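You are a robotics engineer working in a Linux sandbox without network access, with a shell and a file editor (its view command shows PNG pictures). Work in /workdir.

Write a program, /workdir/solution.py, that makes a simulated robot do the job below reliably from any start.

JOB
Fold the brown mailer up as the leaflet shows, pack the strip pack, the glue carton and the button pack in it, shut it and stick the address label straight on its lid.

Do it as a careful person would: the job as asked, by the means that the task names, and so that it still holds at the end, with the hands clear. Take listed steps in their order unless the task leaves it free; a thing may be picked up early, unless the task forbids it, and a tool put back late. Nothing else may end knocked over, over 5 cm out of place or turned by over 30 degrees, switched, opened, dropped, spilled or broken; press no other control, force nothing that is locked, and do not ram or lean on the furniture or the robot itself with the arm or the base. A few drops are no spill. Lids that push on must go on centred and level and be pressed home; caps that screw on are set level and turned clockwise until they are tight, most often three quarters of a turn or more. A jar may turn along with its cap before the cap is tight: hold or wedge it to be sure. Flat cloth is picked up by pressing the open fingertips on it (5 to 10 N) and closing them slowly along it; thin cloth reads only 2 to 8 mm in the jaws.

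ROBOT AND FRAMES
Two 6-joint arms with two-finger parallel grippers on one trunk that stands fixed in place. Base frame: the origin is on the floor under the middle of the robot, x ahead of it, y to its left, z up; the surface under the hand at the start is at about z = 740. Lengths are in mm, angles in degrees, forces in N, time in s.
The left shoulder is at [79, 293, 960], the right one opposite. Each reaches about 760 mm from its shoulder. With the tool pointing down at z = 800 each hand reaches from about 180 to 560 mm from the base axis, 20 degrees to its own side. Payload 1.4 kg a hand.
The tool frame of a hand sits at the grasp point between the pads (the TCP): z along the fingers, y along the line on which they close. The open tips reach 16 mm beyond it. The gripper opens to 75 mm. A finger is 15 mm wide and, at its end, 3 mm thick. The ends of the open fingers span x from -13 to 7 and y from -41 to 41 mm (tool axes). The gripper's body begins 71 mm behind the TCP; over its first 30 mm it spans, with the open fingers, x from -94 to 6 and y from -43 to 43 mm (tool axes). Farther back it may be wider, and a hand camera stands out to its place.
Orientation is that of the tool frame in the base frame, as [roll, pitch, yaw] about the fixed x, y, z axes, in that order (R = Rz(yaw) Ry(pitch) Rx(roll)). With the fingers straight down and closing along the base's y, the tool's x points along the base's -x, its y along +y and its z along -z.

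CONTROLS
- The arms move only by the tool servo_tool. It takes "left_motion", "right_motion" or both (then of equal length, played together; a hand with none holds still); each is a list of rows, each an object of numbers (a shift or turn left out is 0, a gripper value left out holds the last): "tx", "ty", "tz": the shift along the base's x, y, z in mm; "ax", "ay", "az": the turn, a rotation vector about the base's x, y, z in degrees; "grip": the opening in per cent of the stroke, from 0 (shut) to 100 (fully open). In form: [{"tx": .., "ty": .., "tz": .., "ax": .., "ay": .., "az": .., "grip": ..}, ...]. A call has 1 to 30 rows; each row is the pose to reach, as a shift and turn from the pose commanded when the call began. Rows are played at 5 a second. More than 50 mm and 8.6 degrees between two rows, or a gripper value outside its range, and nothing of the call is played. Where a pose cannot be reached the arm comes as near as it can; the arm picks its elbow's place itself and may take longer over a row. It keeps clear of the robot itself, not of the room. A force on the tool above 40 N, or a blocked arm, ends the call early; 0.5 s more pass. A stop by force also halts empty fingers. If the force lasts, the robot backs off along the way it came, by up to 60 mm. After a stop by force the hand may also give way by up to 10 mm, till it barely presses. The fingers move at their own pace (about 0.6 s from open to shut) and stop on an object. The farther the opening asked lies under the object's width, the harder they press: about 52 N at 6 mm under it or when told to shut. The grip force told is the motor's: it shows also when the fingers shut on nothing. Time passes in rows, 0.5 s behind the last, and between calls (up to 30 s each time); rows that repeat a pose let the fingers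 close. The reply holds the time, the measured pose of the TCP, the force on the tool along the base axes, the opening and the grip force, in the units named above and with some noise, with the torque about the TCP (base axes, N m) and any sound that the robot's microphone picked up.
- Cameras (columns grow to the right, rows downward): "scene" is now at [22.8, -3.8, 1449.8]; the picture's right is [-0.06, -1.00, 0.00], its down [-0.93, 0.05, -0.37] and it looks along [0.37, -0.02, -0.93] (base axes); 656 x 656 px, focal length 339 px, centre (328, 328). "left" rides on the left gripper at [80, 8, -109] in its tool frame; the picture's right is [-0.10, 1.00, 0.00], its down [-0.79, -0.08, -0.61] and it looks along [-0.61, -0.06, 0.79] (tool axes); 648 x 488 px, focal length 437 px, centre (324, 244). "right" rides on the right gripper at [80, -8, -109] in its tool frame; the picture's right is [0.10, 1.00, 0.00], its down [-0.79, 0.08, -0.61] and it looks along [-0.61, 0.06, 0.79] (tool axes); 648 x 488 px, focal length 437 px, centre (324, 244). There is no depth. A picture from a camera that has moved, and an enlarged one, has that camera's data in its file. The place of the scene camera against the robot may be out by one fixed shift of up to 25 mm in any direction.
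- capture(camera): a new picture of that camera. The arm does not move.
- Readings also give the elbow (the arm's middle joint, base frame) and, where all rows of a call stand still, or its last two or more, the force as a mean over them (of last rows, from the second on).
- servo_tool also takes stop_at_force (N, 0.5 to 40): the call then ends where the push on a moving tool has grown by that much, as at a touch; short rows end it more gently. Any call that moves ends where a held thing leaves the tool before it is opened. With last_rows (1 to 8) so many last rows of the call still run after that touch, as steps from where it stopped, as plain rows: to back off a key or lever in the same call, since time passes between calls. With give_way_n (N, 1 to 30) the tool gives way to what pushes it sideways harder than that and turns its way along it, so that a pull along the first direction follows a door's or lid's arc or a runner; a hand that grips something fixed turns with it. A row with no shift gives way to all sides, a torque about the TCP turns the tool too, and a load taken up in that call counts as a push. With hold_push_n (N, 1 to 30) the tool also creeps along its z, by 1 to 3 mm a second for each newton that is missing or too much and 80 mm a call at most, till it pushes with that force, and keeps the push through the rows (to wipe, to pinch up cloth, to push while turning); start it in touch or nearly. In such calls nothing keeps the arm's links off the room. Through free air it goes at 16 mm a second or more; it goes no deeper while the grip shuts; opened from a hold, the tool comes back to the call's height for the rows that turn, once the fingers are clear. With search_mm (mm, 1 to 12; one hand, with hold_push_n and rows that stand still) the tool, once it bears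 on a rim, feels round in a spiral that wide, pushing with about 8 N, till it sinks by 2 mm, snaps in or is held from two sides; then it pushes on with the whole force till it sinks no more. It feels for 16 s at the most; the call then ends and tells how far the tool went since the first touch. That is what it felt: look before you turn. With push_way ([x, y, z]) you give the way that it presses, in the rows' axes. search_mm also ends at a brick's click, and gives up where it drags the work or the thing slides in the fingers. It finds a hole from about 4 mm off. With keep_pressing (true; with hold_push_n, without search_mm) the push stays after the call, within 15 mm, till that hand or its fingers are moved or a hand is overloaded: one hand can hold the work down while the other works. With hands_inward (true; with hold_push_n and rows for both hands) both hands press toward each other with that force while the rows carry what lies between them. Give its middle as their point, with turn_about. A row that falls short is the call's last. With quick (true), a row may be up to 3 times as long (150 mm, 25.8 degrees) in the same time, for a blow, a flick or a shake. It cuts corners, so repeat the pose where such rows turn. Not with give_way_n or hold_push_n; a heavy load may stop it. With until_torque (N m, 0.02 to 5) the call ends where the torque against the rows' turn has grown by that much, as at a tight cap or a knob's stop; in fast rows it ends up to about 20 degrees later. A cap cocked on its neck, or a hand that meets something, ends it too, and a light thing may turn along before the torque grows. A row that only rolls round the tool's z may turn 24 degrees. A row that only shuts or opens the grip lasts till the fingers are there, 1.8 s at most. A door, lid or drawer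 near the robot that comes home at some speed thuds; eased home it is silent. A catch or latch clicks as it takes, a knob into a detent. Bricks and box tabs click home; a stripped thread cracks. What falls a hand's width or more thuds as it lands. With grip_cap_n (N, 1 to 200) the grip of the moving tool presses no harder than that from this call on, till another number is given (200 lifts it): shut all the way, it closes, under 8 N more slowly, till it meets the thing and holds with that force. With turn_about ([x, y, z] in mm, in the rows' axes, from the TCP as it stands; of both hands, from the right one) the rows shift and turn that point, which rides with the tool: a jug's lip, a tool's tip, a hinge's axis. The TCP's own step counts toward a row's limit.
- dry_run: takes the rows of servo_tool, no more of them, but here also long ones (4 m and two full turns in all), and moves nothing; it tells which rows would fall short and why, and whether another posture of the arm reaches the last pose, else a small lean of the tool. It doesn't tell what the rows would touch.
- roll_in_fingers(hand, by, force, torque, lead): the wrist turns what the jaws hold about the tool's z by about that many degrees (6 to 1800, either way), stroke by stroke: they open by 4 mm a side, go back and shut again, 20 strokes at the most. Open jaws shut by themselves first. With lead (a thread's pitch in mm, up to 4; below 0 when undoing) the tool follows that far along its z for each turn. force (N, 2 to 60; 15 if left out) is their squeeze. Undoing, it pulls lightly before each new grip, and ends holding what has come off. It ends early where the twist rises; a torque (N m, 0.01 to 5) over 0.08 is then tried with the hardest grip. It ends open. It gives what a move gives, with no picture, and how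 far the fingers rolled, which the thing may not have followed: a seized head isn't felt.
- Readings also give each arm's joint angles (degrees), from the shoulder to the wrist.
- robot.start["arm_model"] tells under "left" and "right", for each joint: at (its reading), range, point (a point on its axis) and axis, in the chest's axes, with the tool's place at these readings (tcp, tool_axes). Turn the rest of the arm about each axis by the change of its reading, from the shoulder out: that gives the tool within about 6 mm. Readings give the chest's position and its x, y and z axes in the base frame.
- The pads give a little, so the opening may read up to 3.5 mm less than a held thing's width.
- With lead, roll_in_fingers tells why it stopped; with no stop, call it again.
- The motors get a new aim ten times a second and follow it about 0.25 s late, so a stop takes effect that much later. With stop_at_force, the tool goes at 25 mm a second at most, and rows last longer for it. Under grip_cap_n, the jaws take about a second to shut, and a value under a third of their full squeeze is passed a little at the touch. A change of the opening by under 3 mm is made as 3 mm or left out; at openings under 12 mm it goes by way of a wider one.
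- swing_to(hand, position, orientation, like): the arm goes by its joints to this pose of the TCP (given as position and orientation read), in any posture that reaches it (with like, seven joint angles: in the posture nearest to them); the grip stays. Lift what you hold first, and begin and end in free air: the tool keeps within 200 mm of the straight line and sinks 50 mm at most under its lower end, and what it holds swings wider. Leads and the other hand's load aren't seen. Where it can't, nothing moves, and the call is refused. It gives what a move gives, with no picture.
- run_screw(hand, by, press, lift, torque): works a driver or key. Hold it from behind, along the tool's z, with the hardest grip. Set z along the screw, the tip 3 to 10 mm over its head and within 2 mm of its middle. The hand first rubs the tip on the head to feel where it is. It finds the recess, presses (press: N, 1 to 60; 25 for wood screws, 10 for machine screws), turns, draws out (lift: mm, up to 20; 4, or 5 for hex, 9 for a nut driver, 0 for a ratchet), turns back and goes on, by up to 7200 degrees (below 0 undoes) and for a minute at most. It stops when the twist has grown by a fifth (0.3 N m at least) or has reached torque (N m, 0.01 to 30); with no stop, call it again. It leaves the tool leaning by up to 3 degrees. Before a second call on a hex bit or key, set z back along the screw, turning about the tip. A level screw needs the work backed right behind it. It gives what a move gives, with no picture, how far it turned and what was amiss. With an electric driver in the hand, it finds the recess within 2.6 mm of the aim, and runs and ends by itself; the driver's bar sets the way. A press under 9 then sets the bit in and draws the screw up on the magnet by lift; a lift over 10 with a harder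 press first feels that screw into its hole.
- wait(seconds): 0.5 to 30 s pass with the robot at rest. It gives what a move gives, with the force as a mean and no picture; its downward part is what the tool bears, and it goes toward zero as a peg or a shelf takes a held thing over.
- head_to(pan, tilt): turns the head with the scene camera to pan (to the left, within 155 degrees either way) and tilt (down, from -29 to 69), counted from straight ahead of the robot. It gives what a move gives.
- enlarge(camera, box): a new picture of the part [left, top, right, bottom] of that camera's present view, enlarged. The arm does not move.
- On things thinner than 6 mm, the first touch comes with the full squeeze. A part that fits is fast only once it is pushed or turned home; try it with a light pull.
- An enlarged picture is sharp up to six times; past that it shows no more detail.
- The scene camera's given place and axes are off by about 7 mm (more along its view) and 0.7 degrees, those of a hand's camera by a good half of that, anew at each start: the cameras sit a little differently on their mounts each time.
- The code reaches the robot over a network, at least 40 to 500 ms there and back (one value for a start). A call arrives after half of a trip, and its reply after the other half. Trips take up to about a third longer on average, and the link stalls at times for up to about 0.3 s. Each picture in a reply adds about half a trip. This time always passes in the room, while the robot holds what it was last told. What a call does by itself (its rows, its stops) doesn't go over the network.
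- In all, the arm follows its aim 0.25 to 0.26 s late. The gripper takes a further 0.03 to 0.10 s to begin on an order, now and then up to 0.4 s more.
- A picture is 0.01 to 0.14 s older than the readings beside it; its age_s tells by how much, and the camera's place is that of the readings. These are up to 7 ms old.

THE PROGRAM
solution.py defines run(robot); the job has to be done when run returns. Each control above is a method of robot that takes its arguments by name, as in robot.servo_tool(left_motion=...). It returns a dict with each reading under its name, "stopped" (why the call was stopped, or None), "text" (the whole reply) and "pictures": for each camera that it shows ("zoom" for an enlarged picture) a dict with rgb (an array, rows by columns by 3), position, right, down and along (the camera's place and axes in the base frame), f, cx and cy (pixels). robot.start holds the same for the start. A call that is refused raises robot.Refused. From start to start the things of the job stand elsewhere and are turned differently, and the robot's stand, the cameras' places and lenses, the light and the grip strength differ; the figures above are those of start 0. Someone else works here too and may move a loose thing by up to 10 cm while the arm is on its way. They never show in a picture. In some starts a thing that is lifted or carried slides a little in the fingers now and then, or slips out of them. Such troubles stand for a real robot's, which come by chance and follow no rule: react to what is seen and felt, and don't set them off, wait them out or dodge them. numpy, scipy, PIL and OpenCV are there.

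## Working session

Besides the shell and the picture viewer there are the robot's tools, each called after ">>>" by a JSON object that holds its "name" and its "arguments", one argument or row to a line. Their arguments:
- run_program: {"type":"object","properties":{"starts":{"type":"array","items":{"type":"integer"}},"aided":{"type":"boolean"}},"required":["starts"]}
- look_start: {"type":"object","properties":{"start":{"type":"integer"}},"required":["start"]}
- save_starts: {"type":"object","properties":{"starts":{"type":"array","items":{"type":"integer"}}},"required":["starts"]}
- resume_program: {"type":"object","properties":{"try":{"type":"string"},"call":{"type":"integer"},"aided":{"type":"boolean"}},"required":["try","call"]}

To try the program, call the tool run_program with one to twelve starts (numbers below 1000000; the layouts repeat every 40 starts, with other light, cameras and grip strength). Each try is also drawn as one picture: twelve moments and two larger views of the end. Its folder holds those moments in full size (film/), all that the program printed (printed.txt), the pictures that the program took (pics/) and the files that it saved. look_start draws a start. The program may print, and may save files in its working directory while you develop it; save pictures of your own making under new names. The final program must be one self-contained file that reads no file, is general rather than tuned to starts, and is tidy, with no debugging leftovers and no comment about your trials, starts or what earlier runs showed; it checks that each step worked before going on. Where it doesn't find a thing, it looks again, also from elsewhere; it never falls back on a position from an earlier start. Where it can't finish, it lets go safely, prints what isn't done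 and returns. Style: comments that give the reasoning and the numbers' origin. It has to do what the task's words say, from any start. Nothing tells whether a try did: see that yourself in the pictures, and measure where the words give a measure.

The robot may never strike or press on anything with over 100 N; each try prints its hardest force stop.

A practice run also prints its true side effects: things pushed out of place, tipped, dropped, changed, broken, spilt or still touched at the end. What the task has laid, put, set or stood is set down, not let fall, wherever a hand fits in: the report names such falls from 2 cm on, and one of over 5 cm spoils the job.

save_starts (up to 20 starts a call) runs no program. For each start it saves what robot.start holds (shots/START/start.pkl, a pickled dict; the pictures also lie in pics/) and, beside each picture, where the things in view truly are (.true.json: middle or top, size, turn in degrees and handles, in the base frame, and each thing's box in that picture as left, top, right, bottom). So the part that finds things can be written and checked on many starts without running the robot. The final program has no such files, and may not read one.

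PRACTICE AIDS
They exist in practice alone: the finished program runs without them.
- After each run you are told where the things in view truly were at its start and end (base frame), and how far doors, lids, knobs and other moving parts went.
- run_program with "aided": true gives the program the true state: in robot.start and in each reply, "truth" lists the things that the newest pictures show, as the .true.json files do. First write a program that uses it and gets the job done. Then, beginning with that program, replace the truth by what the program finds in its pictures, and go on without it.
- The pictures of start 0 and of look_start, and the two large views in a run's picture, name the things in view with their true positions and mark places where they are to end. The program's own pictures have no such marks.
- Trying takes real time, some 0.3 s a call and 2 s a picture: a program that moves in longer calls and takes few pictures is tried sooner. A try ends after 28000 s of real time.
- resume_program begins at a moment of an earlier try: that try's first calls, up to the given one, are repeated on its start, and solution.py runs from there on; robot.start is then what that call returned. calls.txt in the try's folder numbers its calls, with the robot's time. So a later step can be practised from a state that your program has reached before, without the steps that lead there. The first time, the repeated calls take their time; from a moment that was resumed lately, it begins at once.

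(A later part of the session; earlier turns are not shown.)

```bash
cd /workdir; cat src/h_plan.py; cat src/d_track.py
```

```text
# ---------------------------------------------------------------- choosing where a step is done

def ways(step, *choices):
    """Every way of calling a step with one value from each of the choices."""
    return [partial(lambda values, rig: step(rig, *values), values) for values in product(*choices)]


class Rehearsal(Packer):
    """Goes through a step without the robot and notes, in the mailer's frame, where the hands go."""

    def __init__(self, rig, step):
        self.robot, self.reading = None, rig.reading
        self.arms = {side: copy(arm) for side, arm in rig.arms.items()}
        self.box, self.angles = np.eye(4), dict(rig.angles)
        self.locked, self.stuck = rig.locked, rig.stuck
        self.hands = {}     # side: (pose, gap, force)
        self.notes = []     # (side, hands, angles)
        step(self)

    def pose(self, side):
        return self.hands[side][0]

    actual = pose

    def follow(self, side, poses, gap=None, force=(0, 0, 0)):
        gaps, forces = np.broadcast_to(gap, len(poses)), np.broadcast_to(force, (len(poses), 3))
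        for pose, width, push in zip(poses, gaps, forces):
            self.hands[side] = (pose, self.hands[side][1] if width is None else width, push)
            # Poses near to one that is noted add nothing, unless a stroke ends there.
            near = (15, 4) if pose is poses[-1] else (30, 10)
            if all(rows_needed(pose, hands[side][0], *near) > 1 or norm(push - hands[side][2]) > 6
                   or hands.get(-side) is not self.hands.get(-side) for s, hands, _ in self.notes if s == side):
                self.notes.append((side, dict(self.hands), dict(self.angles)))

    def travel(self, side, goal, gap):
        self.follow(side, [goal], gap)

    def stay(self, side, gap=None, force=(0, 0, 0), rows=2):
        self.follow(side, [self.pose(side)] * rows, gap, force)

    def park(self, *sides):
        for side in sides:
            self.hands.pop(side, None)

    def skip(self, *_, **__):
        pass

    squeeze = pause = look = expect = pick = take_label = skip

    def gap(self, side):
        return self.hands[side][1] if side in self.hands else 36


class Planner(Packer):

    def margins(self, note, places):
        """For each place of the mailer, the millimetres to spare at this moment of a rehearsal."""
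        side, hands, angles = note
        margins, true, ordered = {}, {}, {}
        for s, (pose, gap, force) in hands.items():
            arm = self.arms[s]
            q, miss = arm.solve(places @ pose)
            wound = q + arm.wind(q, places[:, :3, :3] @ force)
            true[s], ordered[s] = arm.balls(q, gap), arm.balls(wound, gap, as_read=True)
            if s == side:
                beyond = np.minimum(wound - arm.limits[0], arm.limits[1] - wound).min(1)
                margins['joints'] = np.minimum(arm.slack(q, miss), 3 * beyond + 12)
        centres, radii = true[side]
        margins.update({name: gap - 10 for name, gap in self.surroundings(centres, radii).items()})
        wrist = (centres[:, -12:] - places[:, None, :3, 3]) @ places[:, :3, :3]
        margins['wrist'] = from_mailer(wrist, radii[-12:], angles)
        # The robot itself refuses commands that come too near its plate or its other arm.
        centres, radii = ordered[side]
        margins['commanded plate'] = from_plate(centres, radii + 18 * (radii == CAMERA)) - 18
        if len(hands) == 2:
            margins['arm'] = between(*true.values()) - 10
            margins['commanded arm'] = between(*ordered.values()) - 28
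        return margins

    def spare(self, notes, places, least=-10):
        """The least margin of a whole rehearsal at each place; hopeless places drop out early."""
        spare = np.full(len(places), np.inf)
        for k in np.random.default_rng(0).permutation(len(notes)):
            alive = np.flatnonzero(spare > least)
            if len(alive):
                worst = np.min(list(self.margins(notes[k], places[alive]).values()), 0)
                spare[alive] = np.minimum(spare[alive], worst)
        return spare

    def clearance(self, places):
        """Of the mailer in these places from the things round it."""
        angles = self.angles if self.angles.get('back', 0) > 29 else {}
        points = np.vstack([carry(pose, at_height(along_edges(PANELS[name][3], 20)[0], 0))
                            for name, pose in panel_frames(np.eye(4), angles).items()])
        points = points @ places[:, :3, :3].transpose(0, 2, 1) + places[:, None, :3, 3]
        return np.min([np.hypot(on_map(distances, points), np.maximum(points[..., 2] - top, 0)).min(1)
                       for distances, top in self.obstacles.values()], 0)

    def leeway(self, places, clearance):
        """The mailer drifts in some steps, so it needs room round it; and what is pressed on must
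        lie on the table, with a fingertip's room before the flat front wall."""
        front = (-154 if self.angles.get('front', 0) < 9 else -90, 0, 0, 1)
        return np.minimum(clearance - 18, (places @ front)[:, 0] - self.table_edge + 10)

    def within_reach(self):
        """A grid of places round the mailer's, their clearance, and in how many steps over the grid
        the mailer can be slid there without touching anything."""
        x, y = self.box[:2, 3]
        turns = np.arange(-130, 131, 4) - 2
        turns = turns[(np.abs(yaw_of(self.box) + turns) < 36) | (turns * (yaw_of(self.box) + turns) <= 0)]
        xs, ys = (np.arange(-n, n + 1) * step for n, step in ((15, 10), (22, 15)))
        xs, ys = xs[np.abs(x + xs - 385) < 105], ys[np.abs(y + ys) < 270]
        xs, ys = np.union1d(xs, 0), np.union1d(ys, 0)
        places = np.array([[[flat(0, 0, yaw_of(self.box) + a)]] for a in turns]) + np.array(
            [[frame((x + dx, y + dy, 0)) - np.eye(4) for dy in ys] for dx in xs])
        clear = np.array([self.clearance(layer.reshape(-1, 4, 4)) for layer in places]).reshape(places.shape[:3])
        reached = (turns == 0)[:, None, None] & (xs == 0)[:, None] & (ys == 0)
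        free = clear >= min(10, clear[reached][0])
        steps = np.where(reached, 0, np.inf)
        for count in range(1, 60):
            reached = binary_dilation(reached, np.ones((3, 3, 3))) & free
            steps[reached & np.isinf(steps)] = count
        return places, clear, steps

    def choose(self, ways):
        """The way of doing a step and the mailer's place for it: (way, places to pass through)."""
        rehearsals = [Rehearsal(self, way).notes for way in ways]
        here = [self.spare(notes, self.box[None], -np.inf)[0] for notes in rehearsals]
        best = (min(max(here), self.leeway(self.box[None], self.clearance(self.box[None]))[0]) + 8, ways[np.argmax(here)], None); self.why=(int(best[0]-8),)
        if best[0] < 11:
            places, clear, steps = self.within_reach()
            sparse = np.zeros(steps.shape, bool)
            sparse[::2, ::2, ::2] = True
            cells = np.argwhere(sparse & np.isfinite(steps) & (np.abs(places[..., 1, 0]) < sin(34)))
            index = tuple(cells.T)
            # Short ways are better, and so is the middle, where most steps can be done.
            cost = (0.2 * steps[index] + norm(places[index][:, :2, 3] - (400, 0), axis=1) / 40
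                    + 10 * np.abs(places[index][:, 1, 0]))
            for way, notes in zip(ways, rehearsals):
                spare = np.minimum(self.spare(notes, places[index], max(best[0], -10)), self.leeway(places[index], clear[index]))
                score = np.minimum(spare, 18 + spare / 10) - cost + cost.min()
                if score.max() > best[0]:
                    best = (score.max(), way, cells[score.argmax()]); self.why=(int(max(here)),int(spare[score.argmax()]))
        route = []
        cell = best[2]
        while cell is not None and steps[tuple(cell)] > 0:
            route.insert(0, places[tuple(cell)])
            near = np.argwhere(steps == steps[tuple(cell)] - 1)
            near = near[np.abs(near - cell).max(1) == 1]
            cell = near[np.argmax(np.minimum(clear[tuple(near.T)], 30) - norm(near - np.argwhere(steps == 0), axis=1))]
        return best[1], route

    def bring(self, ways):
        """Choose the way of doing a step, and slide the mailer to where that can be done."""
        way, route = self.choose(ways)
        if any(len(arm.load) for arm in self.arms.values()):
            return way
        notes = Rehearsal(self, way).notes
        enough, arrived = self.spare(notes, route[-1][None], -np.inf)[0] - 6 if route else None, 0
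        for _ in range(8 if route else 0):
            # Straight legs of 110 mm and 30 degrees at most, as far along the route as is free.
            least = min(10, *self.clearance(np.array([self.box, *route]))) - 3
            for k, goal in enumerate(route[1:]):
                leg = np.array([blend(self.box, goal, share) for share in np.linspace(0, 1, 8)])
                if rows_needed(self.box, goal, 110, 30) > 1 or self.clearance(leg).min() < least:
                    route = route[k:]
                    break
            else:
                route = route[-1:]
            self.shift(route[0]) or self.drag(route[0])
            self.park(*SIDES)
            self.look(); print('   leg',np.r_[route[0][:2,3],yaw_of(route[0])],np.r_[self.box[:2,3],yaw_of(self.box)])
            spare = min(self.spare(notes, self.box[None], -np.inf)[0], self.leeway(self.box[None], self.clearance(self.box[None]))[0] + 6)
            # The nearer the place is, the less is asked of it: short slides hardly move the card.
            arrived += len(route) == 1
            if spare > min(enough, 14 - 5 * arrived) or len(route) == 1 and rows_needed(self.box, route[0], 7, 2) == 1:
                break
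        return way

    def shift(self, goal):
        """Slide the mailer by one of its walls, if one stands and a hand can reach it."""
        free = [s for s in self.locked if self.angles.get(('wing', s), 0) < 20]
        grips = ways(Folder.take_front, SIDES, [*FRONT_GRIPS, (30, 0)]) + ways(Folder.take_wall, free, [(22, -5), (35, -15)])
        if self.angles.get('front', 0) < 55 or self.angles.get('lid', 0) > 30:
            return False
        spare = [self.spare(Rehearsal(self, grip).notes, np.array([self.box, goal]), -np.inf).min() for grip in grips]
        if max(spare) < -3:
            return False
        take = grips[np.argmax(spare)]
        take(self)
        side = take.args[0][0]; print('   shift',take.args[0],int(max(spare)))
        grip, self.box = inv(self.box) @ self.pose(side), goal
        self.line(side, goal @ grip, 12)
        self.settle(side)
        self.leave_wall(side)
        return True

    def drag(self, goal, press=10):
        """Slide the mailer under the fingertips of both hands, on the spots that suit best."""
        # The card follows the fingers only after some 8 mm, and then by nine tenths of their way.
        far = norm((goal - self.box)[:2, 3]) + 2.2 * abs(yaw_of(inv(self.box) @ goal))
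        shares = span(0, 1.1 + 8 / (far + 2), 8 / (far + 2))
        self.angles['tilt'] = 0
        way = [blend(self.box, goal, share) for share in shares]
        shut = self.angles.get('lid', 0) > 84
        level = [(pose, PANELS[name][3]) for name, pose in panel_frames(np.eye(4), self.angles).items()
                 if abs(pose[2, 2]) > cos(6)]

        def on_card(place, point):
            around = carry(inv(place), point) + at_height(rectangle(24, 24), 0)
            return np.min([slab_distance(*panel, CARD, around) for panel in level], 0).max() < 5

        def fingertip(side, place, spot):
            point = carry(place, spot[:3]) * (1, side, 1)
            return mirrored(side, tool(point, lean(spot[3], ramp(point[0], (380, 10), (620, 40))), (-0.3, 1, 0)))

        # u, v, height and the hand's sideways lean
        spots = (product((-30, 30), [82], [LID_TOP], (8, 23, 38)) if shut else
                 product((-100, -30, 0, 105, 205), (60, 150, 220), [CARD], [5]))
        spots = [np.multiply(spot, (1, s, 1, 1)) for spot in spots for s in SIDES]
        spots = np.array([spot for spot in spots
                          if on_card(self.box, carry(self.box, spot[:3])) and on_card(goal, carry(way[-1], spot[:3]))
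                          and min(carry(place, spot[:3])[0] for place in (self.box, goal)) > self.table_edge + 15])
        self.expect(len(spots), 'the mailer has no level part to slide it by')
        worth, balls = {}, {}
        for side, arm in self.arms.items():
            worth[side] = np.full(len(spots), 25.0)
            for place, fingers in ((self.box, self.box), (goal, way[-1])):
                poses = np.array([fingertip(side, fingers, spot) for spot in spots])
                notes = [(side, {side: (inv(place) @ pose, 0, np.array([0, 0, -press]))}, self.angles) for pose in poses]
                centres, radii = balls[side, place is goal] = arm.balls(arm.solve(poses)[0], 0)
                # All of the hand but its fingertips must be clear of the mailer as well.
                worth[side] = np.min([worth[side], [self.spare([note], place[None], -np.inf)[0] for note in notes],
                                      from_mailer(carry(inv(place), centres[:, radii > 5]), radii[radii > 5], self.angles) - 3], 0)
        pairs = np.array(list(product(range(len(spots)), repeat=2)))
        apart = np.min([between(*((balls[side, end][0][picks], balls[side, end][1]) for side, picks in zip(SIDES, pairs.T)))
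                        for end in (False, True)], 0)
        # Spots far apart steer the turn best.
        score = (np.min([worth[LEFT][pairs[:, 0]], worth[RIGHT][pairs[:, 1]], apart - 45], 0)
                 + np.minimum(norm(spots[pairs[:, 0], :2] - spots[pairs[:, 1], :2], axis=1), 300) / 30)
        self.expect(score.max() > 0, 'the hands cannot reach the mailer to slide it')
        paths = [[fingertip(side, place, spot) for place in way]
                 for side, spot in zip(SIDES, spots[pairs[score.argmax()]])]; print('   spots',spots[pairs[score.argmax()]].ravel(),int(score.max()))
        for side, path in zip(SIDES, paths):
            self.travel(side, raised(path[0], 45), 0)
            self.line(side, path[0], 8)
            self.stay(side, force=(0, 0, -press))
        # The table's friction is about 0.45. A hand that lags presses harder and would soon jam.
        postures = np.array([self.arms[side].solve(path[1:])[0] for side, path in zip(SIDES, paths)])
        headings, pulls = np.array([unit((path[-1] - path[0])[:3, 3]) for path in paths]), np.full(2, 0.45 * press)
        for part in chunks(len(way) - 1, 4):
            self.play(SIDES, postures[:, part], force=(pulls[:, None] * headings - (0, 0, press))[:, None])
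            for k, (side, heading) in enumerate(zip(SIDES, headings)):
                lag = ((self.pose(side) - self.actual(side)) @ (0, 0, TIP, 1))[:3] @ heading
                pulls[k] = np.clip(pulls[k] + 0.8 * lag / self.arms[side].give(heading), 2, 0.8 * press); tell(self,'pull %.1f lag %.0f'%(pulls[k],lag))
        self.box = goal
        self.play(SIDES, [self.arms[side].solve([raised(path[-1], z) for z in (0, 10, 20, 35)])[0]
                          for side, path in zip(SIDES, paths)])


# ---------------------------------------------------------------- following the mailer's shape

def edge_model():
    """Points along every panel's edges with their outward normals and their panel's number, and
    each panel's bounding lines (a x + b y + c < 0 inside)."""
    samples, bounds = [], []
    for k, (*_, outline) in enumerate(PANELS.values()):
        points, normals = along_edges(outline, 8)
        samples.append(np.c_[at_height(points, CARD / 2), at_height(normals, 0), np.full(len(points), k)])
        bounds.append(np.resize(np.c_[outward(outline), -np.sum(outward(outline) * outline, 1)], (10, 3)))
    samples = np.vstack(samples)
    return samples[:, :3], samples[:, 3:6], samples[:, 6].astype(int), np.array(bounds, 'f')


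def hangs_on(name, other):
    return name is not None and (name == other or hangs_on(PANELS[name][0], other))


EDGE_POINTS, EDGE_NORMALS, OWNERS, BOUNDS = edge_model()
CREASES = ['tilt', *list(PANELS)[1:]]
CARRIED = np.array([[name == 'tilt' or hangs_on(panel, name) for name in CREASES] for panel in PANELS])[OWNERS]


def shapes(angles, name):
    """The mailer's shapes with one crease at all angles."""
    if name == 'back':
        # The blank rests either on its floor or on its lid.
        return [{**angles, name: a, 'tilt': tilt} for a in range(0, 125, 4) for tilt in {0, a * (a < 30)}]
    if name[0] == 'top':
        # The two creases of the narrow top cannot be told apart.
        return [{**angles, name: a * 0.45, ('inner', name[1]): a * 0.55} for a in range(0, 190, 5)]
    if name == 'lid' and angles.get('tuck', 0) > 25:
        return [{**angles, name: a, 'tuck': tuck} for a in range(-12, 96, 4) for tuck in (50, 70, 90)]
    return [{**angles, name: a} for a in range(-12, 125, 4)]


class Sighting:
    """Fits the mailer's pose and the angles of its creases to one picture of the scene camera."""

    def __init__(self, picture, card, obstacles, fixed):
        self.picture, self.eye, self.fixed = picture, picture.pose[:3, 3], fixed
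        red, green, blue = np.moveaxis(picture.rgb / np.float32(card), 2, 0)
        # In light and in shade the card's blue is about as strong as its red, on this scale;
        # that of the table and of white paper is 1.5 to 1.7 times as strong.
        self.tint = np.clip((1.33 * red - blue) / (0.12 * red + 0.01), -1, 1)
        brown = picture.from_above(self.tint * (picture.clear > 0.99), TABLE)
        # The board is brown too, and so are the drawings on the leaflet.
        brown = np.where(obstacles['leaflet'][0] < 8, np.minimum(brown, 0.3), brown)
        self.brown = np.where(obstacles['board'][0] < 20, np.minimum(brown, 0), brown).astype('f')
        self.red, light = red.copy(), np.log(red + green + 0.15)
        dx, dy = cv2.Sobel(light, -1, 1, 0), cv2.Sobel(light, -1, 0, 1)
        self.grain = cv2.GaussianBlur(np.dstack([dx * dx, 2 * dx * dy, dy * dy]), (0, 0), 1.0)

    def shadow(self, box, angles):
        """The cells of GRID that the mailer hides."""
        cells = np.zeros(GRID.shape[:2], 'f')
        for name, pose in panel_frames(box, angles).items():
            corners = self.picture.behind(carry(pose, at_height(PANELS[name][3], CARD / 2)))
            cv2.fillConvexPoly(cells, np.round(8 * (corners[:, :2] - GRID[0, 0]) / CELL)[:, ::-1].astype('i4'), 1, shift=3)
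        return cells

    def edges(self, box, angles):
        """The edges that the camera should see: which of the model's points, where they are, the
        direction across them, the length that each stands for, whether they outline the whole, and
        how far their panel's visible face looks upward."""
        frames = np.array(list(panel_frames(box, angles).values()))
        spin = frames[OWNERS, :3, :3]
        points = np.einsum('pij,pj->pi', spin, EDGE_POINTS) + frames[OWNERS, :3, 3]
        normals, faces = np.einsum('pij,pj->pi', spin, EDGE_NORMALS), spin[:, :, 2]
        rays = points - self.eye
        across = np.cross(rays, np.cross(normals, faces))
        length = norm(across, axis=1) / norm(rays, axis=1)
        across *= (np.sign(np.sum(across * normals, 1)) / norm(across, axis=1))[:, None]
        # Both edges of a panel that is seen edge-on fall on one line in the picture.
        length *= np.minimum(0.5 + 4 * np.abs(np.sum(faces * rays, 1)) / norm(rays, axis=1), 1)
        points += across * CARD / 2 * np.abs(np.sum(across * faces, 1))[:, None]
        # Where a ray that just misses the edge meets each panel, 1 being the edge's own distance.
        eyes = inv(frames)[:, :3] @ np.r_[self.eye, 1] - (0, 0, CARD / 2)
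        local = ((points + across - self.eye) @ frames[:, :3, :3]).transpose(0, 2, 1).astype('f')
        far = np.float32(-eyes[:, 2:]) / local[:, 2]
        met = np.float32(eyes[..., None]) + far[:, None] * local
        met[:, 2] = 1
        far[((BOUNDS @ met).max(1) > 0.5) | (far < 0)] = np.inf
        behind = (far.min(0) - 1) * norm(rays, axis=1)
        # A crease that is nearly flat hardly shows.
        bent = np.abs(np.sum(faces * frames[far.argmin(0), :3, 2], 1)) < cos(30)
        seen = (behind > -5) & (bent | (behind > 8)) & (self.picture.read(self.picture.clear, self.picture.project(points)) > 0.99)
        upward = -faces[:, 2] * np.sign(np.sum(faces * rays, 1))
        return seen, points[seen], across[seen], length[seen], np.isinf(behind[seen]), upward[seen]

    def strength(self, points, across, offsets):
        """How strongly the brightness changes across the edges, at these offsets from them."""
        pixels = self.picture.project(points[:, None] + np.array(offsets)[:, None] * across[:, None])
        way = self.picture.project(points + across) - self.picture.project(points)
        dx, dy = (way / norm(way, axis=1)[:, None]).T
        return np.sqrt(np.abs(np.einsum('pok,kp->po', self.picture.read(self.grain, pixels), [dx * dx, dx * dy, dy * dy])))

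    def covers(self, box, angles):
        return np.vdot(self.shadow(box, angles), self.brown)

    def score(self, box, angles):
        """In cells of brown that are covered; an edge that shows counts like a strip 6 mm wide."""
        _, points, across, length, _, upward = self.edges(box, angles)
        shows = np.clip(self.strength(points, across, (-1.5, 0, 1.5)).max(1) / 0.25 - 1, -1, 1)
        # The light comes from above: a face that looks up is not dark, nor one that looks down bright.
        red = self.picture.read(self.red, self.picture.project(points - 5 * across))
        shows -= (upward > 0.5) & (red < 0.5) | (upward < -0.2) & (red > 0.7)
        return self.covers(box, angles) + 3 * shows @ length

    def place(self, box, angles, reach):
        """The pose, within reach mm, at which the mailer's outline fits best."""
        best = (-np.inf, box)
        for yaw in span(-reach / 5, reach / 5, 4):
            turned = box @ flat(0, 0, yaw, 0)
            room = int(reach / CELL)
            fit = cv2.matchTemplate(np.pad(self.brown, room), self.shadow(turned, angles), cv2.TM_CCORR)
            if fit.max() > best[0]:
                # What stands high seems to move farther than it does.
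                shift = 0.85 * CELL * (np.array(np.unravel_index(fit.argmax(), fit.shape)) - room)
                best = (fit.max(), frame((*shift, 0)) @ turned)
        return best[1]

    def refine(self, box, angles, loose, reaches):
        """Move the model's edges on to the nearest ones in the picture, sought within ever
        shorter reaches. Only the loose creases are expected to have changed much."""
        believed = now = np.array([angles.get(name, 0) for name in CREASES], float)
        trust = np.array([0.02 if name in loose else 5 if name in self.fixed else 0.4 for name in CREASES])
        # A floor that lies on the table stays there.
        trust[0] = 0.4 if believed[0] > 1 else 1e4
        for reach in reaches:
            angles = dict(zip(CREASES, now))
            seen, points, across, length, outline, _ = self.edges(box, angles)
            offsets = np.linspace(-reach, reach, 41)
            pixels = self.picture.project(points[:, None] + offsets[:, None] * across[:, None])
            tint = self.picture.read(self.tint, pixels)
            # An outline has card on its inner side and none on the outer.
            parted = (2 * np.cumsum(tint, 1) - tint.sum(1, keepdims=True)) / 41
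            strength = self.strength(points, across, offsets)
            worth = np.minimum(strength, 0.9) * (strength == maximum_filter1d(strength, 3))
            worth *= np.where(outline[:, None], np.clip(parted + 0.3, 0, 1), reach < 7) * (1 - 0.4 * np.abs(offsets) / reach)
            off, weight = offsets[worth.argmax(1)], length * np.clip(worth.max(1) / 0.3 - 0.5, 0, 1) * (0.4 + 0.6 * outline)
            frames = panel_frames(box, angles)
            slopes = [across[:, 0], across[:, 1], np.radians(np.cross(points - box[:3, 3], across)[:, 2])]
            for k, name in enumerate(CREASES):
                pose, sense = (box, -1) if name == 'tilt' else (frames[name], 1)
                _, point, axis, _ = PANELS['back' if name == 'tilt' else name]
                lever = np.cross(points - carry(pose, (*point, CARD / 2)), across)
                slopes.append(np.radians(lever @ pose[:3, :2] @ axis) * sense * CARRIED[seen, k])
            slopes, change = np.array(slopes).T, np.zeros(len(slopes))
            prior = np.r_[0.1, 0.1, 0.3, trust * (1 + reach / 4)]
            for _ in range(4):
                weights = weight / (1 + ((off - slopes @ change) / (reach / 3)) ** 2)
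                change = np.linalg.solve(slopes.T * weights @ slopes + np.diag(prior),
                                         slopes.T * weights @ off + prior * np.r_[0, 0, 0, believed - now])
            box, now = frame((*change[:2], 0)) @ box @ flat(0, 0, change[2], 0), now + change[3:]
        return box, dict(zip(CREASES, now))

    def misfit(self, box, angles):
        """The share of a band along the outline that is wrongly brown, or wrongly not."""
        cells = self.shadow(box, angles)
        depth = distance_transform_edt(cells) - distance_transform_edt(1 - cells)
        band = (np.abs(depth) > 1.5) & (np.abs(depth) < 5)
        return np.mean((self.brown * np.sign(depth))[band] < -0.4) + max(0, 0.5 - np.mean(self.brown[band] != 0))

    def search(self, box, guesses, loose, doubtful, reach):
        """Start from the best of the guessed shapes, then try each loose crease at all angles.
        Doubtful creases are changed only where that clearly mends the outline."""
        def best(fits):
            return max(fits, key=lambda fit: self.score(*fit))

        fit = best(self.refine(self.place(box, angles, reach), angles, loose, (20, 12, 6, 4)) for angles in guesses)
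        for _ in range(3):
            before = self.score(*fit)
            for name in loose:
                shape = best((fit[0], shape) for shape in shapes(fit[1], name))
                fit = best([fit, self.refine(*shape, loose, (6, 4))])
            for _ in doubtful[:2]:
                name, shape = max(((name, shape) for name in doubtful for shape in shapes(fit[1], name)[::2]),
                                  key=lambda pair: self.covers(fit[0], pair[1]))
                if self.covers(fit[0], shape) > self.covers(*fit) + 25:
                    fit = self.refine(fit[0], shape, [*loose, name], (12, 6, 4))
            if self.score(*fit) < before + 20:
                break
            fit = best([fit, self.refine(*fit, loose, (15, 8, 5))])
        return self.refine(*fit, loose, (4, 3, 2))


class Watcher(Eyes):

    locked = ()     # the sides whose tabs have clicked home
    seen = {}       # the creases' angles at the last look

    def look(self, *creases):
        """Find the mailer's pose and shape anew; the named creases are those just worked on."""
        fixed = [name for name in CREASES[1:] if name[-1] in self.locked and name[0] != 'wing'
                 or name in ('front', 'back') and len(self.locked) == 2
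                 or self.angles.get('lid', 0) > 84 and not creases]
        free = [name for name in CREASES[1:] if name not in fixed and name[0] != 'inner']
        fixed += [name for name in free if abs(self.angles.get(name, 0)) < 3 and 'ear' not in name[0]]
        # Work on its ears pushes the front wall about, and its edge lies against card.
        loose = [name for name in free if name in creases or name == 'front' and self.angles.get(name, 0) > 50]
        guesses = [self.angles, self.seen][:1 + bool(creases)]
        guesses = [{**angles, 'tilt': tilt} for angles in guesses
                   for tilt in {0, angles.get('back', 0) * (3 < angles.get('back', 0) < 30)}]
        corners = np.vstack([carry(pose, at_height(PANELS[name][3], 0)) for angles in guesses
                             for name, pose in panel_frames(self.box, angles).items()])
        fits = []
        for reach, doubtful in ((50, []), (130, free), (260, free)):
            picture = self.picture(around=corners + at_height(rectangle(2 * reach, 2 * reach), 0)[:, None])
            sighting = Sighting(picture, self.cards[None], self.obstacles, fixed)
            # A front wall that leans out looks much like a box that stands nearer.
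            leaning = [{**guesses[0], 'front': 50}] * (bool(doubtful) and 'front' in loose)
            fit = sighting.search(self.box, guesses + leaning, loose, doubtful, reach)
            fits.append((sighting.misfit(*fit), *fit))
            if fits[-1][0] < 0.012 * len(fits):
                break
        misfit, box, angles = min(fits, key=lambda fit: fit[0])
        self.expect(misfit < 0.1, 'the mailer is not to be made out')
        self.box, self.angles, self.seen, self.misfit = box, angles, dict(angles), [fit[0] for fit in fits]
```

```bash
cd /workdir; cat src/e_fold.py
```

```text
# ---------------------------------------------------------------- folding

FRONT_GRIPS = [(55, 42), (45, 15)]      # v and sideways lean of a hand that pinches the front wall


def pad(point, fingers, camera, gap, push):
    """Tool pose with the end of that finger at `point` whose inner face looks along `push`."""
    across = tool((0, 0, 0), fingers, camera)[:3, 1]
    return tool(point, fingers, camera, (2, -np.sign(across @ push) * gap / 2, TIP))


def ramp(x, *knots):
    """Piecewise linear in x through the (x, y) knots."""
    return np.interp(x, *zip(*knots))


def between_rows(table, count):
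    """From each row of the table to the next in so many steps."""
    return np.vstack([np.linspace(a, b, count + 1)[1:] for a, b in zip(table, table[1:])])


class Folder(Watcher):

    def on_box(self, side, pose):
        return self.box @ mirrored(side, pose)

    def stroke(self, side, poses, gap=None, force=(0, 0, 0)):
        """Follow poses and forces that are written for the left hand in the mailer's frame."""
        force = np.array(force) * [1, side, 1] @ self.box[:3, :3].T
        self.follow(side, [self.on_box(side, pose) for pose in poses], gap, force)

    def lag(self, side):
        """By how much the fingertips are behind their aim, as written for the left hand."""
        return ((self.pose(side) - self.actual(side)) @ (0, 0, TIP, 1))[:3] @ self.box[:3, :3] * (1, side, 1)

    def push(self, side, poses, ways, loads, most, gap=None):
        """A stroke against a crease. The arm is so soft that a newton holds it back by up to 8 mm,
        so the expected loads along `ways` are corrected by the lag every few rows."""
        ways, loads = np.array(ways, float), np.full(len(ways), loads, float)
        for part in chunks(len(poses), 4):
            self.stroke(side, [poses[k] for k in part], np.broadcast_to(gap, len(ways))[part], loads[part, None] * ways[part])
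            way = ways[part[-1]]
            give = self.arms[side].give(self.box[:3, :3] @ (way * (1, side, 1)))
            loads = np.clip(loads + 0.8 * self.lag(side) @ way / give, 0, most); tell(self,'load %.1f'%loads[part[-1]],side)

    def slide(self, side, goal, step=5, gap=None, force=(0, 0, 0)):
        force = np.array(force) * [1, side, 1] @ self.box[:3, :3].T
        self.line(side, self.on_box(side, goal), step, gap, force)

    def reach(self, side, goal, gap):
        self.travel(side, self.on_box(side, goal), gap)

    def hold(self, side, u, v, fingers, camera=TO_ROBOT, force=20, above=25, height=CARD):
        """Press the mailer on the table with the fingertips."""
        spot = tool((u, v, height), fingers, camera)
        self.reach(side, raised(spot, above), 0)
        self.slide(side, spot, 8)
        self.bear_down(side, force)
        self.angles['tilt'] = 0

    def hold_floor(self, side):
        self.hold(side, -25, 40, lean(15, 16), TO_ROBOT, 18, above=70); tell(self,'hold',side)

    def let_go(self, side, height=70):
        self.stay(side, rows=1)
        self.line(side, raised(self.pose(side), height), 14)

    def crease_back(self, s, sideways, held, edge=26):
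        """No finger gets under the flat lid. So the back wall is held down and the blank's front
        edge is rubbed up with a pad: the crease keeps some 15 degrees, and the lid stands off."""
        radius, gap = FLOOR_U + 139, 60

        def at(a, out=0):
            point = (FLOOR_U - radius * cos(a) - out, edge, radius * sin(a))
            return pad(point, lean(sideways, ramp(a, (0, 8), (42, -17), (52, -16))), OUTWARD, gap, (1, 0, 0))

        def force(a, push, lift):
            return push * np.array([cos(a), -(edge + held) / 245, -sin(a)]) + lift * np.array([sin(a), 0, cos(a)])

        # The pad grips the edge only within 22 degrees, so the holder stands nearly in line.
        self.hold(-s, 116, held, lean(40, 0), TO_ROBOT, 15); tell(self,'hold',-s)
        self.reach(s, raised(at(0, 8), 25), gap)
        self.slide(s, raised(at(0, 6), 8), 6)
        # A fingertip jams when it is pushed far over the table, and hops when it comes free. So it
        # is set down close to the edge, and kept down until it is there.
        self.line(s, self.settle(s) @ self.on_box(s, raised(at(0, 6), -1)), 4); tell(self,'down',s)
        for down in (3.5, 2.5, 1.5):
            self.stroke(s, [at(0)] * 6, force=[force(0, push, -down) for push in (3, 6, 8, 10, 10, 8)]); tell(self,'push',s)
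            if self.lag(s)[0] < 1:
                break
        rows = [(0, 8, -2), (0, 10, -1)] + [(a, 10.5, min(a / 8, 1.8)) for a in span(2, 52, 2.8)]
        rows += [(a, ramp(a, (35, 3), (50, 7)), 0) for a in span(48, 20, 5)]
        self.stroke(s, [at(row[0]) for row in rows], force=[force(*row) for row in rows]); tell(self,'up',s)
        self.slide(s, at(20, 15), 8); tell(self,'off')
        self.slide(s, raised(at(20, 15), 30), 10)
        self.let_go(-s)
        self.angles.update(back=12, tilt=12)

    def fork(self, back, how, front=0, drop=0, gap=60):
        """The open hand with one finger under the wing; it rolls with the lid. `how` gives the
        fingertip's u, and the fingers' twist toward the tuck flap with the lid low and upright."""
        slope = ramp(back + front, (13, 25), (50, 15), (90, 5), (125, 0), (153, -15))
        t = ramp(back + front, (20, how[1]), (90, how[2]))
        fingers = (sin(t) * cos(slope), -cos(t) * cos(slope), -sin(slope))
        return (crease('front', -front) @ crease('back', back) @ crease('lid', self.angles.get('lid', 0))
                @ pad((how[0], 112, -drop), fingers, TO_ROBOT, gap, (0, 0, 1)))

    def fork_in(self, s, how):
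        back = self.angles['back']
        under = self.fork(back, how, drop=min(138 * sin(back) - 4, 25))
        beside = frame(-70 * under[:3, 2] * (1, 1, 0)) @ under
        self.reach(s, raised(beside, 40), 60)
        self.slide(s, beside, 10)
        self.slide(s, under, 8); tell(self,'under',s)

    def crease_front(self, s, how, held):
        """The same for the front wall: it is held down while the blank is lifted by a wing."""
        back = self.angles['back']
        self.hold(-s, -88, held, lean(10, 3), (-0.3, 1, 0), 20, above=75); tell(self,'hold',-s)
        self.fork_in(s, how)
        arc = span(0, 72, 3)
        # The back crease gives by some 12 degrees under the load.
        self.stroke(s, [self.fork(back + min(a, 12), how, a) for a in arc], force=[(-sin(a), 0, cos(a)) for a in arc]); tell(self,'tip',s)
        self.stroke(s, [self.fork(back + max(a - 48, 0) / 2, how, a, max(0, 38 - a)) for a in span(72, 24, 4)]); tell(self,'down',s)
        # The lid sinks on to the finger as the holder leaves.
        self.slide(s, backed(self.fork(back, how, 24, 14), 70), 12); tell(self,'out',s)
        self.let_go(-s, 110); tell(self,'free',s)
        self.angles.update(front=22, tilt=back)

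    def lift_lid(self, s, how, held):
        """The floor is held down, and the lid is lifted by its wing to just past the upright."""
        self.hold(-s, -35, held[0], lean(10, held[1]), (-0.3, 1, 0), 20, above=75); tell(self,'hold',-s)
        self.fork_in(s, how)
        arc = span(self.angles['back'], 98, 4)
        self.stroke(s, [self.fork(a, how) for a in arc], force=[(-1.5 * sin(a), 0, 1.5 * cos(a)) for a in arc]); tell(self,'up',s)
        self.angles['back'] = 98

    def raise_lid(self, s, how, held):
        self.lift_lid(s, how, held)
        self.stroke(s, [self.fork(a, how, drop=ramp(a, (46, 14), (60, 0))) for a in span(92, 46, 6)])
        self.angles['back'] = 48
        self.slide(s, backed(self.fork(46, how, drop=14), 70), 12); tell(self,'out',s)
        self.let_go(-s)

    def overfold_back(self, s, how, held):
        """Card springs back by four tenths, and less after it has been held bent for a while. So the
        wing is pinched and laid over until, at 150 degrees, the ears' roots meet the side panels.
        Past the upright the hand needs no help: its push keeps the box on the table."""
        self.lift_lid(s, how, held)
        gaps = [48, 36, 24, 12, 0, 0]
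        self.stroke(s, [self.fork(98, how, gap=max(gap, CARD)) for gap in gaps], gaps); tell(self,'pinched %.1f'%self.gap(s),s)
        self.let_go(-s)
        self.expect(self.gap(s) > 1, 'the wing is not between the fingers')
        self.park(-s)
        arc = span(98, 154, 3)
        self.stroke(s, [self.fork(a, how, gap=CARD) for a in arc], force=[(0, 0, -ramp(a, (98, 3), (150, 5))) for a in arc]); tell(self,'over',s)
        self.pause(20); tell(self,'held',s)
        self.stroke(s, [self.fork(a, how, gap=CARD) for a in span(150, 94, 4)], force=(0, 0, -1)); tell(self,'back',s)
        self.angles['back'] = 86
        self.stay(s, gap=50, rows=3)
        self.slide(s, backed(self.fork(88, how, drop=25, gap=50), 70), 12); tell(self,'out',s)

    def fold_front(self, s, held, v):
        """The wall's edge rides on a pad until the wall is steeper than the finger; from there
        the fingertip pushes on its face."""
        def at(a, out=0):
            forward = ramp(a, (50, 8), (110, 20))
            down = max(a, 90 - forward)
            edge = carry(crease('front', a), (-139, v, 0))
            point = edge + min(17, edge[2] - 3) * np.array([cos(down), 0, -sin(down)]) - (out, 0, 0)
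            return pad(point, lean(ramp(a, (30, 10), (110, 38)), forward), OUTWARD, gap(a), (1, 0, 0))

        def gap(a):
            return ramp(a, (30, 55), (60, 30))

        def way(a):
            """The force for one newton across the wall; friction cannot lift steeply."""
            aim = max(a + 5, 62)
            return np.array([sin(aim), -0.3 * sin(aim), cos(aim)]) / cos(aim - a)

        first = self.angles['front']
        self.hold(-s, *held, lean(26, 10), (0.1, 1, 0), 19, above=75); tell(self,'hold',-s)
        self.reach(s, raised(at(first, 14), 30), gap(first))
        self.slide(s, at(first, 14), 6)
        self.stroke(s, [at(first)] * 2, force=[1.2 * way(first), 2.4 * way(first)]); tell(self,'push',s)
        arc = np.r_[span(first, 126, 4), [126] * 3]
        # The crease springs for some 40 degrees; then it gives at 0.29 N m.
        loads = np.clip((arc - first) / 42, 0.5, 1) * ramp(arc, (60, 4), (80, 5.6))
        self.push(s, [at(a) for a in arc], [way(a) for a in arc], loads, 9, [gap(a) for a in arc])
        self.pause(10); tell(self,'held',s)
        self.stroke(s, [at(a) for a in span(120, 62, 6)]); tell(self,'back',s)
        self.angles['front'] = 72
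        self.line(s, raised(self.pose(s), 45))
        self.let_go(-s); tell(self,'free')

    def fold_ear(self, s, wall):
        name, end = (wall + ' ear', LEFT), 1 if wall == 'back' else -1
        self.hold_floor(-s)
        standing = crease(wall, self.angles[wall])

        def way(e):
            return (standing @ crease(name, e))[:3, 2]

        def behind(e, out=0):
            point = carry(standing @ crease(name, e), (end * (FLOOR_U + 28), 150, -5 - out))
            if wall == 'back':
                fingers = lean(ramp(e, (0, 45), (90, 30), (150, 12)), ramp(e, (20, 10), (90, 24), (150, 38)))
                camera = (-1, -ramp(e, (0, 0.2), (70, 1.2), (140, 3)), 0)
            else:
                fingers = lean(ramp(e, (0, 5), (90, 18)), 12)
                camera = (-1, -ramp(e, (0, 2.6), (90, 2), (150, 1.2)), 0)
            return tool(point, fingers, camera)

        first = self.angles.get((name[0], s), 0) - 4
        self.reach(s, backed(behind(first, 22 if wall == 'back' else 14), 60), 0); tell(self,'before',s)
        self.slide(s, behind(first, 22 if wall == 'back' else 14), 10); tell(self,'behind %d'%first,s)
        self.slide(s, behind(first), 10)
        arc = np.r_[span(first, 162, 8), [162] * 3]
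        self.push(s, [behind(e) for e in arc], [way(e) for e in arc], 0.8, 3.5)
        self.stroke(s, [behind(e) for e in span(150, 66, 10)]); tell(self,'back',s)
        self.angles[name[0], s] = 85
        self.slide(s, backed(behind(66, 5), 70), 14); tell(self,'out',s)
        self.let_go(-s)

    def straighten_back(self, s):
        """A wall that leans out lifts its ears into the way of the roll. The front wall is held
        upright; the back wall is pushed there, and the crease's friction keeps it so."""
        def behind(a, out=0):
            return tool(carry(crease('back', a), (FLOOR_U + 150, 142, -8 - out)), lean(52, 24), TO_ROBOT)

        first = self.angles['back'] - 5
        self.reach(s, backed(behind(first, 15), 45), 0); tell(self,'before',s)
        self.slide(s, behind(first, 15), 13)
        arc = np.r_[span(first, 98, 4), [98] * 2]
        self.push(s, [behind(a) for a in arc], [crease('back', a)[:3, 2] for a in arc], 0.8, 2)
        self.slide(s, behind(80, 8), 8); tell(self,'back',s)
        self.slide(s, backed(behind(80, 12), 55), 14); tell(self,'out',s)
        self.angles['back'] = 88

    def front_grip(self, angle, v, sideways):
        return crease('front', angle) @ tool((-FLOOR_U - 45, v, CARD / 2), (cos(sideways), -sin(sideways), 0), OUTWARD)

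    def take_front(self, s, how):
        """Pinch the front wall and set it upright."""
        grip = self.front_grip(self.angles['front'], *how)
        self.reach(s, raised(backed(grip, 20), 35), 52)
        self.slide(s, grip, 12)
        self.squeeze(s, 200); tell(self,'gripped %.1f'%self.gap(s),s)
        self.expect(1 < self.gap(s) < 4.5, 'the front wall is not between the fingers')
        self.slide(s, self.front_grip(89, *how), force=(0, 0, -3))
        self.angles['front'] = 88

    def hold_front(self, s, how):
        self.take_front(s, how)
        self.bear_down(s, 16)
        self.go_by_holder()

    def go_by_holder(self):
        """The front wall goes where the hand that pinches it truly is."""
        meant, actual = (carry(inv(self.box) @ pose, (2, 0, TIP + 45))
                         for pose in (self.pose(self.holder[0]), self.actual(self.holder[0])))
        self.box = self.box @ frame(((actual - meant)[0], 0, 0))

    def push_ears(self, s):
        """An ear that stands out would catch on the rising side wall: both are pushed in."""
        def at(v):
            return tool((0, v, 40), lean(48, 6), OUTWARD)

        self.reach(s, raised(at(142), 50), 62)
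        self.slide(s, at(142), 12)
        self.slide(s, at(90), 9, force=(0, -1.2, 0)); tell(self,'ears',s)
        self.slide(s, at(130), 12)
        self.slide(s, raised(at(140), 50), 14); tell(self,'off',s)
        self.angles.update({('front ear', s): 87, ('back ear', s): 87})

    def raise_side(self, s, how, forward):
        """The other hand tips the box back, so that a finger gets under the side's three panels.
        They are raised until the walls stop them. A push across their end then breaks the first
        crease of the narrow top, which must give before the second or the tabs miss their slots."""
        side, top = ('outer', LEFT), ('top', LEFT)

        def gap(a):
            return ramp(a, (100, 40), (150, 56))

        def at(a):
            outer, steep = min(a, 90), min(a + 30, 85)
            edge = carry(crease(side, outer) @ crease(top, a - outer), (-42, 258, 0))
            # The nearer to the top's two creases the push, the more surely the first one gives.
            depth = ramp(a, (30, 21), (60, 28), (90, 42))
            point = edge - depth * np.array([0, cos(max(a, steep)), sin(max(a, steep))])
            return pad(point, lean(90 - steep, ramp(a, (12, forward), (70, 22))), TO_ROBOT, gap(a), (0, -1, 0))

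        def tipped(a):
            return crease('back', -a) @ self.front_grip(89 - 0.6 * a, *how)

        # A fingertip that touched the table on its way in would jam there.
        under = raised(at(12), -3)
        self.stay(-s)
        self.angles['tilt'] = 21
        self.stroke(-s, [tipped(a) for a in span(3, 21, 3)]); tell(self,'tipped',-s)
        self.settle(-s); tell(self,'settled',-s)
        self.reach(s, frame((0, 36, 35)) @ under, gap(12))
        self.slide(s, frame((0, 36, 0)) @ under, 10); tell(self,'beside',s)
        self.slide(s, under, 8); tell(self,'under',s)
        self.stroke(-s, [tipped(a) for a in span(18, 0, 3)], force=(0, 0, -3))
        self.bear_down(-s, 16); tell(self,'down',-s)
        self.go_by_holder()
        self.angles['tilt'] = 0
        for arc, load, most in ((span(12, 92, 5), 1.0, 3), (span(97, 157, 5), 3.8, 5.2)):
            self.push(s, [at(a) for a in arc], [(0, -sin(a), cos(a)) for a in arc], load, most, [gap(a) for a in arc])
        eased = crease(side, -50) @ at(122)
        self.stroke(s, [blend(at(157), eased, share) for share in np.linspace(0, 1, 10)], gap(122)); tell(self,'eased',s)
        self.slide(s, backed(eased, 62), 14); tell(self,'off',s)
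        self.angles.update({('outer', s): 38, ('top', s): 32})

    def astride(self, v, z, gap, forward=38, sideways=0):
        """The hand over a side wall, its inner fingertip at v and z."""
        return pad((ramp(forward, (22, -5), (38, 18)), v, z), lean(sideways, forward), TO_ROBOT, gap, (0, 1, 0))

    def roll(self, s):
        """The inner finger takes the inner wall round and down, keeping well away from its end;
        then the jaws close on both walls low down, which draws the tabs over the floor."""
        # v and z of the inner fingertip, gap, forward and sideways lean, force along v and z
        way = np.array([(195, 84, 30, 22, 20, 0, 0), (160, 92, 55, 22, 20, -1, 0),
                        (122, 102, 75, 22, 15, -2, 0), (92, 106, 75, 22, 5, -2, -1.5),
                        (70, 97, 75, 22, 0, -2, -3), (60, 77, 75, 22, 0, -1.2, -3.5),
                        (62, 56, 75, 24, 0, 0, -3.5), (72, 38, 68, 30, 0, 1, -3.5),
                        (78, 21, 50, 36, 0, 0.5, -3), (86, 15, 30, 38, 0, 0.3, -2), (98, 14, 14, 38, 0, 0, -1.5)])
        if self.angles['top', s] + self.angles.get(('inner', s), 0) > 65:
            # Left bent by an earlier try, it needs the outer finger to set the outer wall up first.
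            way = np.vstack([[(138, 102, 75, 22, 40, 0, 0), (116, 91, 75, 22, 40, 0, 0), (92, 94, 75, 22, 40, -1, 0),
                              (72, 98, 75, 22, 40, -2.5, 0), (54, 97, 75, 22, 40, -3, 0),
                              (48, 68, 66, 22, 16, -2.5, -1), (58, 52, 56, 24, 0, -1, -3)], way[7:]])
        self.reach(s, raised(self.astride(*way[0, :5]), 50), way[0, 2])
        self.slide(s, self.astride(*way[0, :5]), 10); tell(self,'beside',s)
        rows = between_rows(way, 4)
        for part in np.array_split(rows, 5):
            self.stroke(s, [self.astride(*row[:5]) for row in part], part[:, 2],
                        np.c_[0 * part[:, 0], part[:, 5:]]); tell(self,'v%d z%d'%tuple(part[-1,:2]),s)

    def seat(self, s):
        """The tabs are over their slots when the jaws read 8.9 to 9.8 mm, but the pads' friction holds
        them up. So the palm presses on the wall's ridge, and the jaws open while it does."""
        heard = self.clicks
        for grip in (24, 200, 15, 35):
            if self.clicks == heard:
                self.stay(s, rows=1)
                self.squeeze(s, grip, 5); tell(self,'gap %.1f %.0fN'%(self.gap(s),self.reading[self.arms[s].name+'_grasp_force']),s)
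                self.stay(s, gap=[0] * 4 + [14] * 4, force=[(0, 0, -min(8 * row, 25)) for row in range(1, 9)], rows=8); tell(self,'pressed',s)
        self.stay(s, rows=1)
        # An inner wall that has not locked springs back and could hook the finger.
        gap = 30 if self.clicks > heard else 75
        if self.clicks > heard:
            self.locked = (*self.locked, s)
        self.stay(s, gap=gap, rows=3); tell(self,'open',s)
        self.slide(s, raised(self.astride(105 - gap / 2, 14, gap), 80), 10); tell(self,'out',s)
        self.angles.update({('outer', s): 90, ('top', s): 81, ('inner', s): 99})

    def fold_side(self, s, how, forward):
        self.hold_front(-s, how)
        if self.angles.get(('outer', s), 0) < 22:
            self.push_ears(s)
            self.raise_side(s, how, forward)
            self.look(('outer', s), ('top', s), ('inner', s))
            self.expect(self.angles['outer', s] > 22, 'the side wall has not risen')
        if not self.locked:
            self.straighten_back(s)
        self.roll(s)
        # A front wall that is held too far in would wedge the inner wall.
        self.leave_wall(-s)
        self.seat(s)

    def take_wall(self, s, how):
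        forward, u = how
        grip = tool((u, 105, 45), lean(0, forward), TO_ROBOT)
        self.reach(s, raised(backed(grip, 20), 35), 34)
        self.slide(s, grip, 12)
        self.squeeze(s, 200); tell(self,'gripped %.1f'%self.gap(s),s)
        self.expect(6 < self.gap(s) < 12, 'the side wall is not between the fingers')

    def leave_wall(self, s):
        self.stay(s, rows=1)
        self.stay(s, gap=34, rows=2)
        self.line(s, raised(backed(self.pose(s), 20), 35), 14)

    def lid_frame(self, angle=None):
        return crease('back', self.angles['back']) @ crease('lid', self.angles.get('lid', 0) if angle is None else angle)

    def fold_tuck(self, s, how, slant):
        """The flap is pinched and turned to the front. It is left springy, for its push on the
        front wall is what keeps the lid shut."""
        def pinch(angle, lid):
            grip = tool((303, 52, CARD / 2), (-sin(slant), -cos(slant), 0), (-1, 0, 0))
            return self.lid_frame(lid) @ crease('tuck', angle - lid) @ grip

        self.hold_front(-s, how)
        lid = self.angles.get('lid', 0)
        now = lid + self.angles.get('tuck', 0)
        # The wrist cannot point straight down so high up: the hand comes already tilted.
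        first = max(now, 15)
        start = frame(pinch(now, lid)[:3, 3], pinch(first, lid)[:3, :3])
        self.reach(s, backed(start, 60), 50)
        self.settle(s)
        self.slide(s, start, 12)
        self.stroke(s, [blend(start, pinch(first, lid), k / 5) for k in range(1, 6)], [40, 28, 16, 0, 0])
        self.squeeze(s, 200, 2); tell(self,'pinched %.1f'%self.gap(s),s)
        self.expect(self.gap(s) > 1, 'the tuck flap is not between the fingers')
        # The lid is held back, or its own crease would give instead.
        for part in np.array_split(span(first, 84, 5)[1:], 2):
            self.stroke(s, [pinch(a, ramp(a, (first, lid), (84, -7))) for a in part], force=(2.5, 0, 0)); tell(self,'t%d'%part[-1],s)
        self.stroke(s, [pinch(a, 0) for a in span(78, 46, 7)]); tell(self,'eased',s)
        self.angles.update(lid=0, tuck=46)
        self.stay(s, gap=36, rows=2)
        self.slide(s, backed(pinch(46, 0), 60), 14); tell(self,'off',s)
        self.leave_wall(-s)

    def fold_wing(self, s, how, slant):
        lid = self.lid_frame()
        self.hold_front(-s, how)

        def at(v, ahead, gap):
            return lid @ pad((203, v, CARD + ahead), (-sin(slant), -cos(slant), 0), (-1, 0, 0), gap, (0, 0, -1))

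        def swung(e):
            return at(97.6 + 50 * cos(e) + 3 * sin(e), 50 * sin(e) - ramp(e, (0, 8), (90, 0)), gap(e))

        def gap(e):
            return ramp(e, (20, 10), (85, 75), (120, 70), (135, 48))

        self.reach(s, backed(at(148, -22, 10), 55), 10)
        self.slide(s, at(148, -22, 10), 12); tell(self,'behind',s)
        arc = span(0, 135, 7)
        ways = [lid[:3, :3] @ (0, -sin(e), cos(e)) for e in arc]
        self.push(s, [swung(e) for e in arc], ways, 1.5, 5, [gap(e) for e in arc])
        gaps = [40, 31, 22, 14, 6]
        self.stroke(s, [at(v, g - 6, g) for v, g in zip((64, 62, 61, 60, 60), gaps)], gaps[:-1] + [0], (0, -1.5, 0))
        self.squeeze(s, 200); tell(self,'gap %.1f'%self.gap(s),s)
        self.stay(s, rows=10)
        # Let go at once, the wing would swing open too far; so the finger gives way slowly.
        rows = between_rows([(60, 3, 7), (62, 20, 34), (68, 42, 60), (82, 54, 72), (105, 54, 72)], 4)
        self.stroke(s, [at(*row) for row in rows], rows[:, 2]); tell(self,'opened',s)
        self.angles['wing', s] = 95
        self.slide(s, backed(at(110, 54, 72), 40), 14); tell(self,'off',s)
        self.leave_wall(-s)

    def lean_on_wall(self, s, forward):
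        """Hold the box down by a side wall's ridge, from outside the way of lid and wings."""
        spot = tool((-5, 101, LID_TOP), lean(52, forward), TO_ROBOT)
        self.reach(s, raised(backed(spot, 25), 25), 0)
        self.slide(s, raised(spot, 14), 8)
        self.settle(s)
        self.line(s, raised(self.pose(s), self.box[2, 3] + spot[2, 3] - self.actual(s)[2, 3] - 3), 5); tell(self,'on wall',s)
        self.bear_down(s, 20); tell(self,'hold',s)
        self.expect(carry(self.actual(s), (0, 0, TIP))[2] > self.box[2, 3] + 60, 'the fingers have missed the side wall')

    def shut(self, s, forward, v, sideways):
        """The flap's end passes inside the front wall only when it is bent by over 105 degrees.
        A fingertip that pushes it toward the lid's hinge bends both creases. Then the jaws take the
        corner of lid and flap and carry it in, and the other fingertip presses the lid down."""
        def on_lid(lid):
            return carry(self.lid_frame(lid), (LID_END - 42, v, 0))

        def clamp(lid, tuck, out=42, wider=0):
            front = carry(self.lid_frame(lid) @ crease('tuck', tuck), (LID_END + out, v, 0))
            across = on_lid(lid) - front
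            pitch = max(np.degrees(np.arctan2(across[2], across[0])), ramp(lid + tuck, (45, 24), (130, 8)))
            gap = min(norm(across) + wider, 75)
            return pad(front, lean(sideways, pitch), OUTWARD, gap, (1, 0, 0)), gap

        def pressing(lid):
            return pad(on_lid(lid), lean(sideways, 12), OUTWARD, 75, (-1, 0, 0))

        def toward_hinge(lid, force):
            return force * np.array([sin(lid), 0, -cos(lid)])

        self.lean_on_wall(-s, forward)
        # The fingertip slips by some 10 mm while the flap is still steep.
        way = np.linspace((self.angles.get('lid', 0), self.angles['tuck'], 52, 10), (42, 110, 42, 10), 19)
        way = np.vstack([way, [way[-1]] * 3])
        pose, gap = clamp(*way[0])
        self.reach(s, raised(pose, 35), gap)
        self.slide(s, raised(pose, 15), 8)
        offset = (inv(self.box) @ self.settle(s) @ self.box)[:3, 3] * (1, s, 1)
        self.slide(s, frame(offset) @ pose, 6); tell(self,'touch',s)
        for rows in way[1:].reshape(-1, 3, 4):
            poses, gaps = zip(*[clamp(*row) for row in rows])
            self.stroke(s, [frame(offset) @ pose for pose in poses], gaps,
                        [toward_hinge(lid, ramp(tuck - way[0, 1], (0, 1), (30, 4))) for lid, tuck, *_ in rows])
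            lag = self.lag(s) - offset
            self.expect(norm(lag) < 15, 'the lid does not come down')
            offset = np.clip(offset + 0.6 * lag, -20, 20); tell(self,'%d %d lag %s off %s'%(*rows[-1,:2],lag,offset))
        self.squeeze(s, 8, 7); tell(self,'clamped %.1f %.1f'%(self.gap(s),self.reading[self.arms[s].name+'_grasp_force']),s)
        arc = span(45, 68, 3)
        for arc in np.array_split(arc,3): self.stroke(s, [frame(offset / 2) @ clamp(lid, 112)[0] for lid in arc], force=[toward_hinge(lid, 3.5) for lid in arc]); tell(self,'lid %d gap %.1f'%(arc[-1],self.gap(s)),s)
        self.stroke(s, [blend(clamp(68, 112)[0], pressing(70), k / 5) for k in range(1, 6)], np.linspace(self.gap(s), 75, 6)[1:],
                    [(push, 0, -3) for push in (2.5, 1.5, 0.5, 0, 0)]); tell(self,'opened',s)
        self.stay(-s, rows=1)
        self.line(-s, raised(backed(self.pose(-s), 40), 20), 12); tell(self,'alone',s)
        self.stroke(s, [pressing(a) for a in span(73, 90, 3)], force=(0, 0, -4)); tell(self,'down',s)
        self.stay(s, force=(0, 0, -10), rows=4); tell(self,'pressed',s)
        self.let_go(s, 100); tell(self,'off',s)
        self.angles.update(lid=90, tuck=88)
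```

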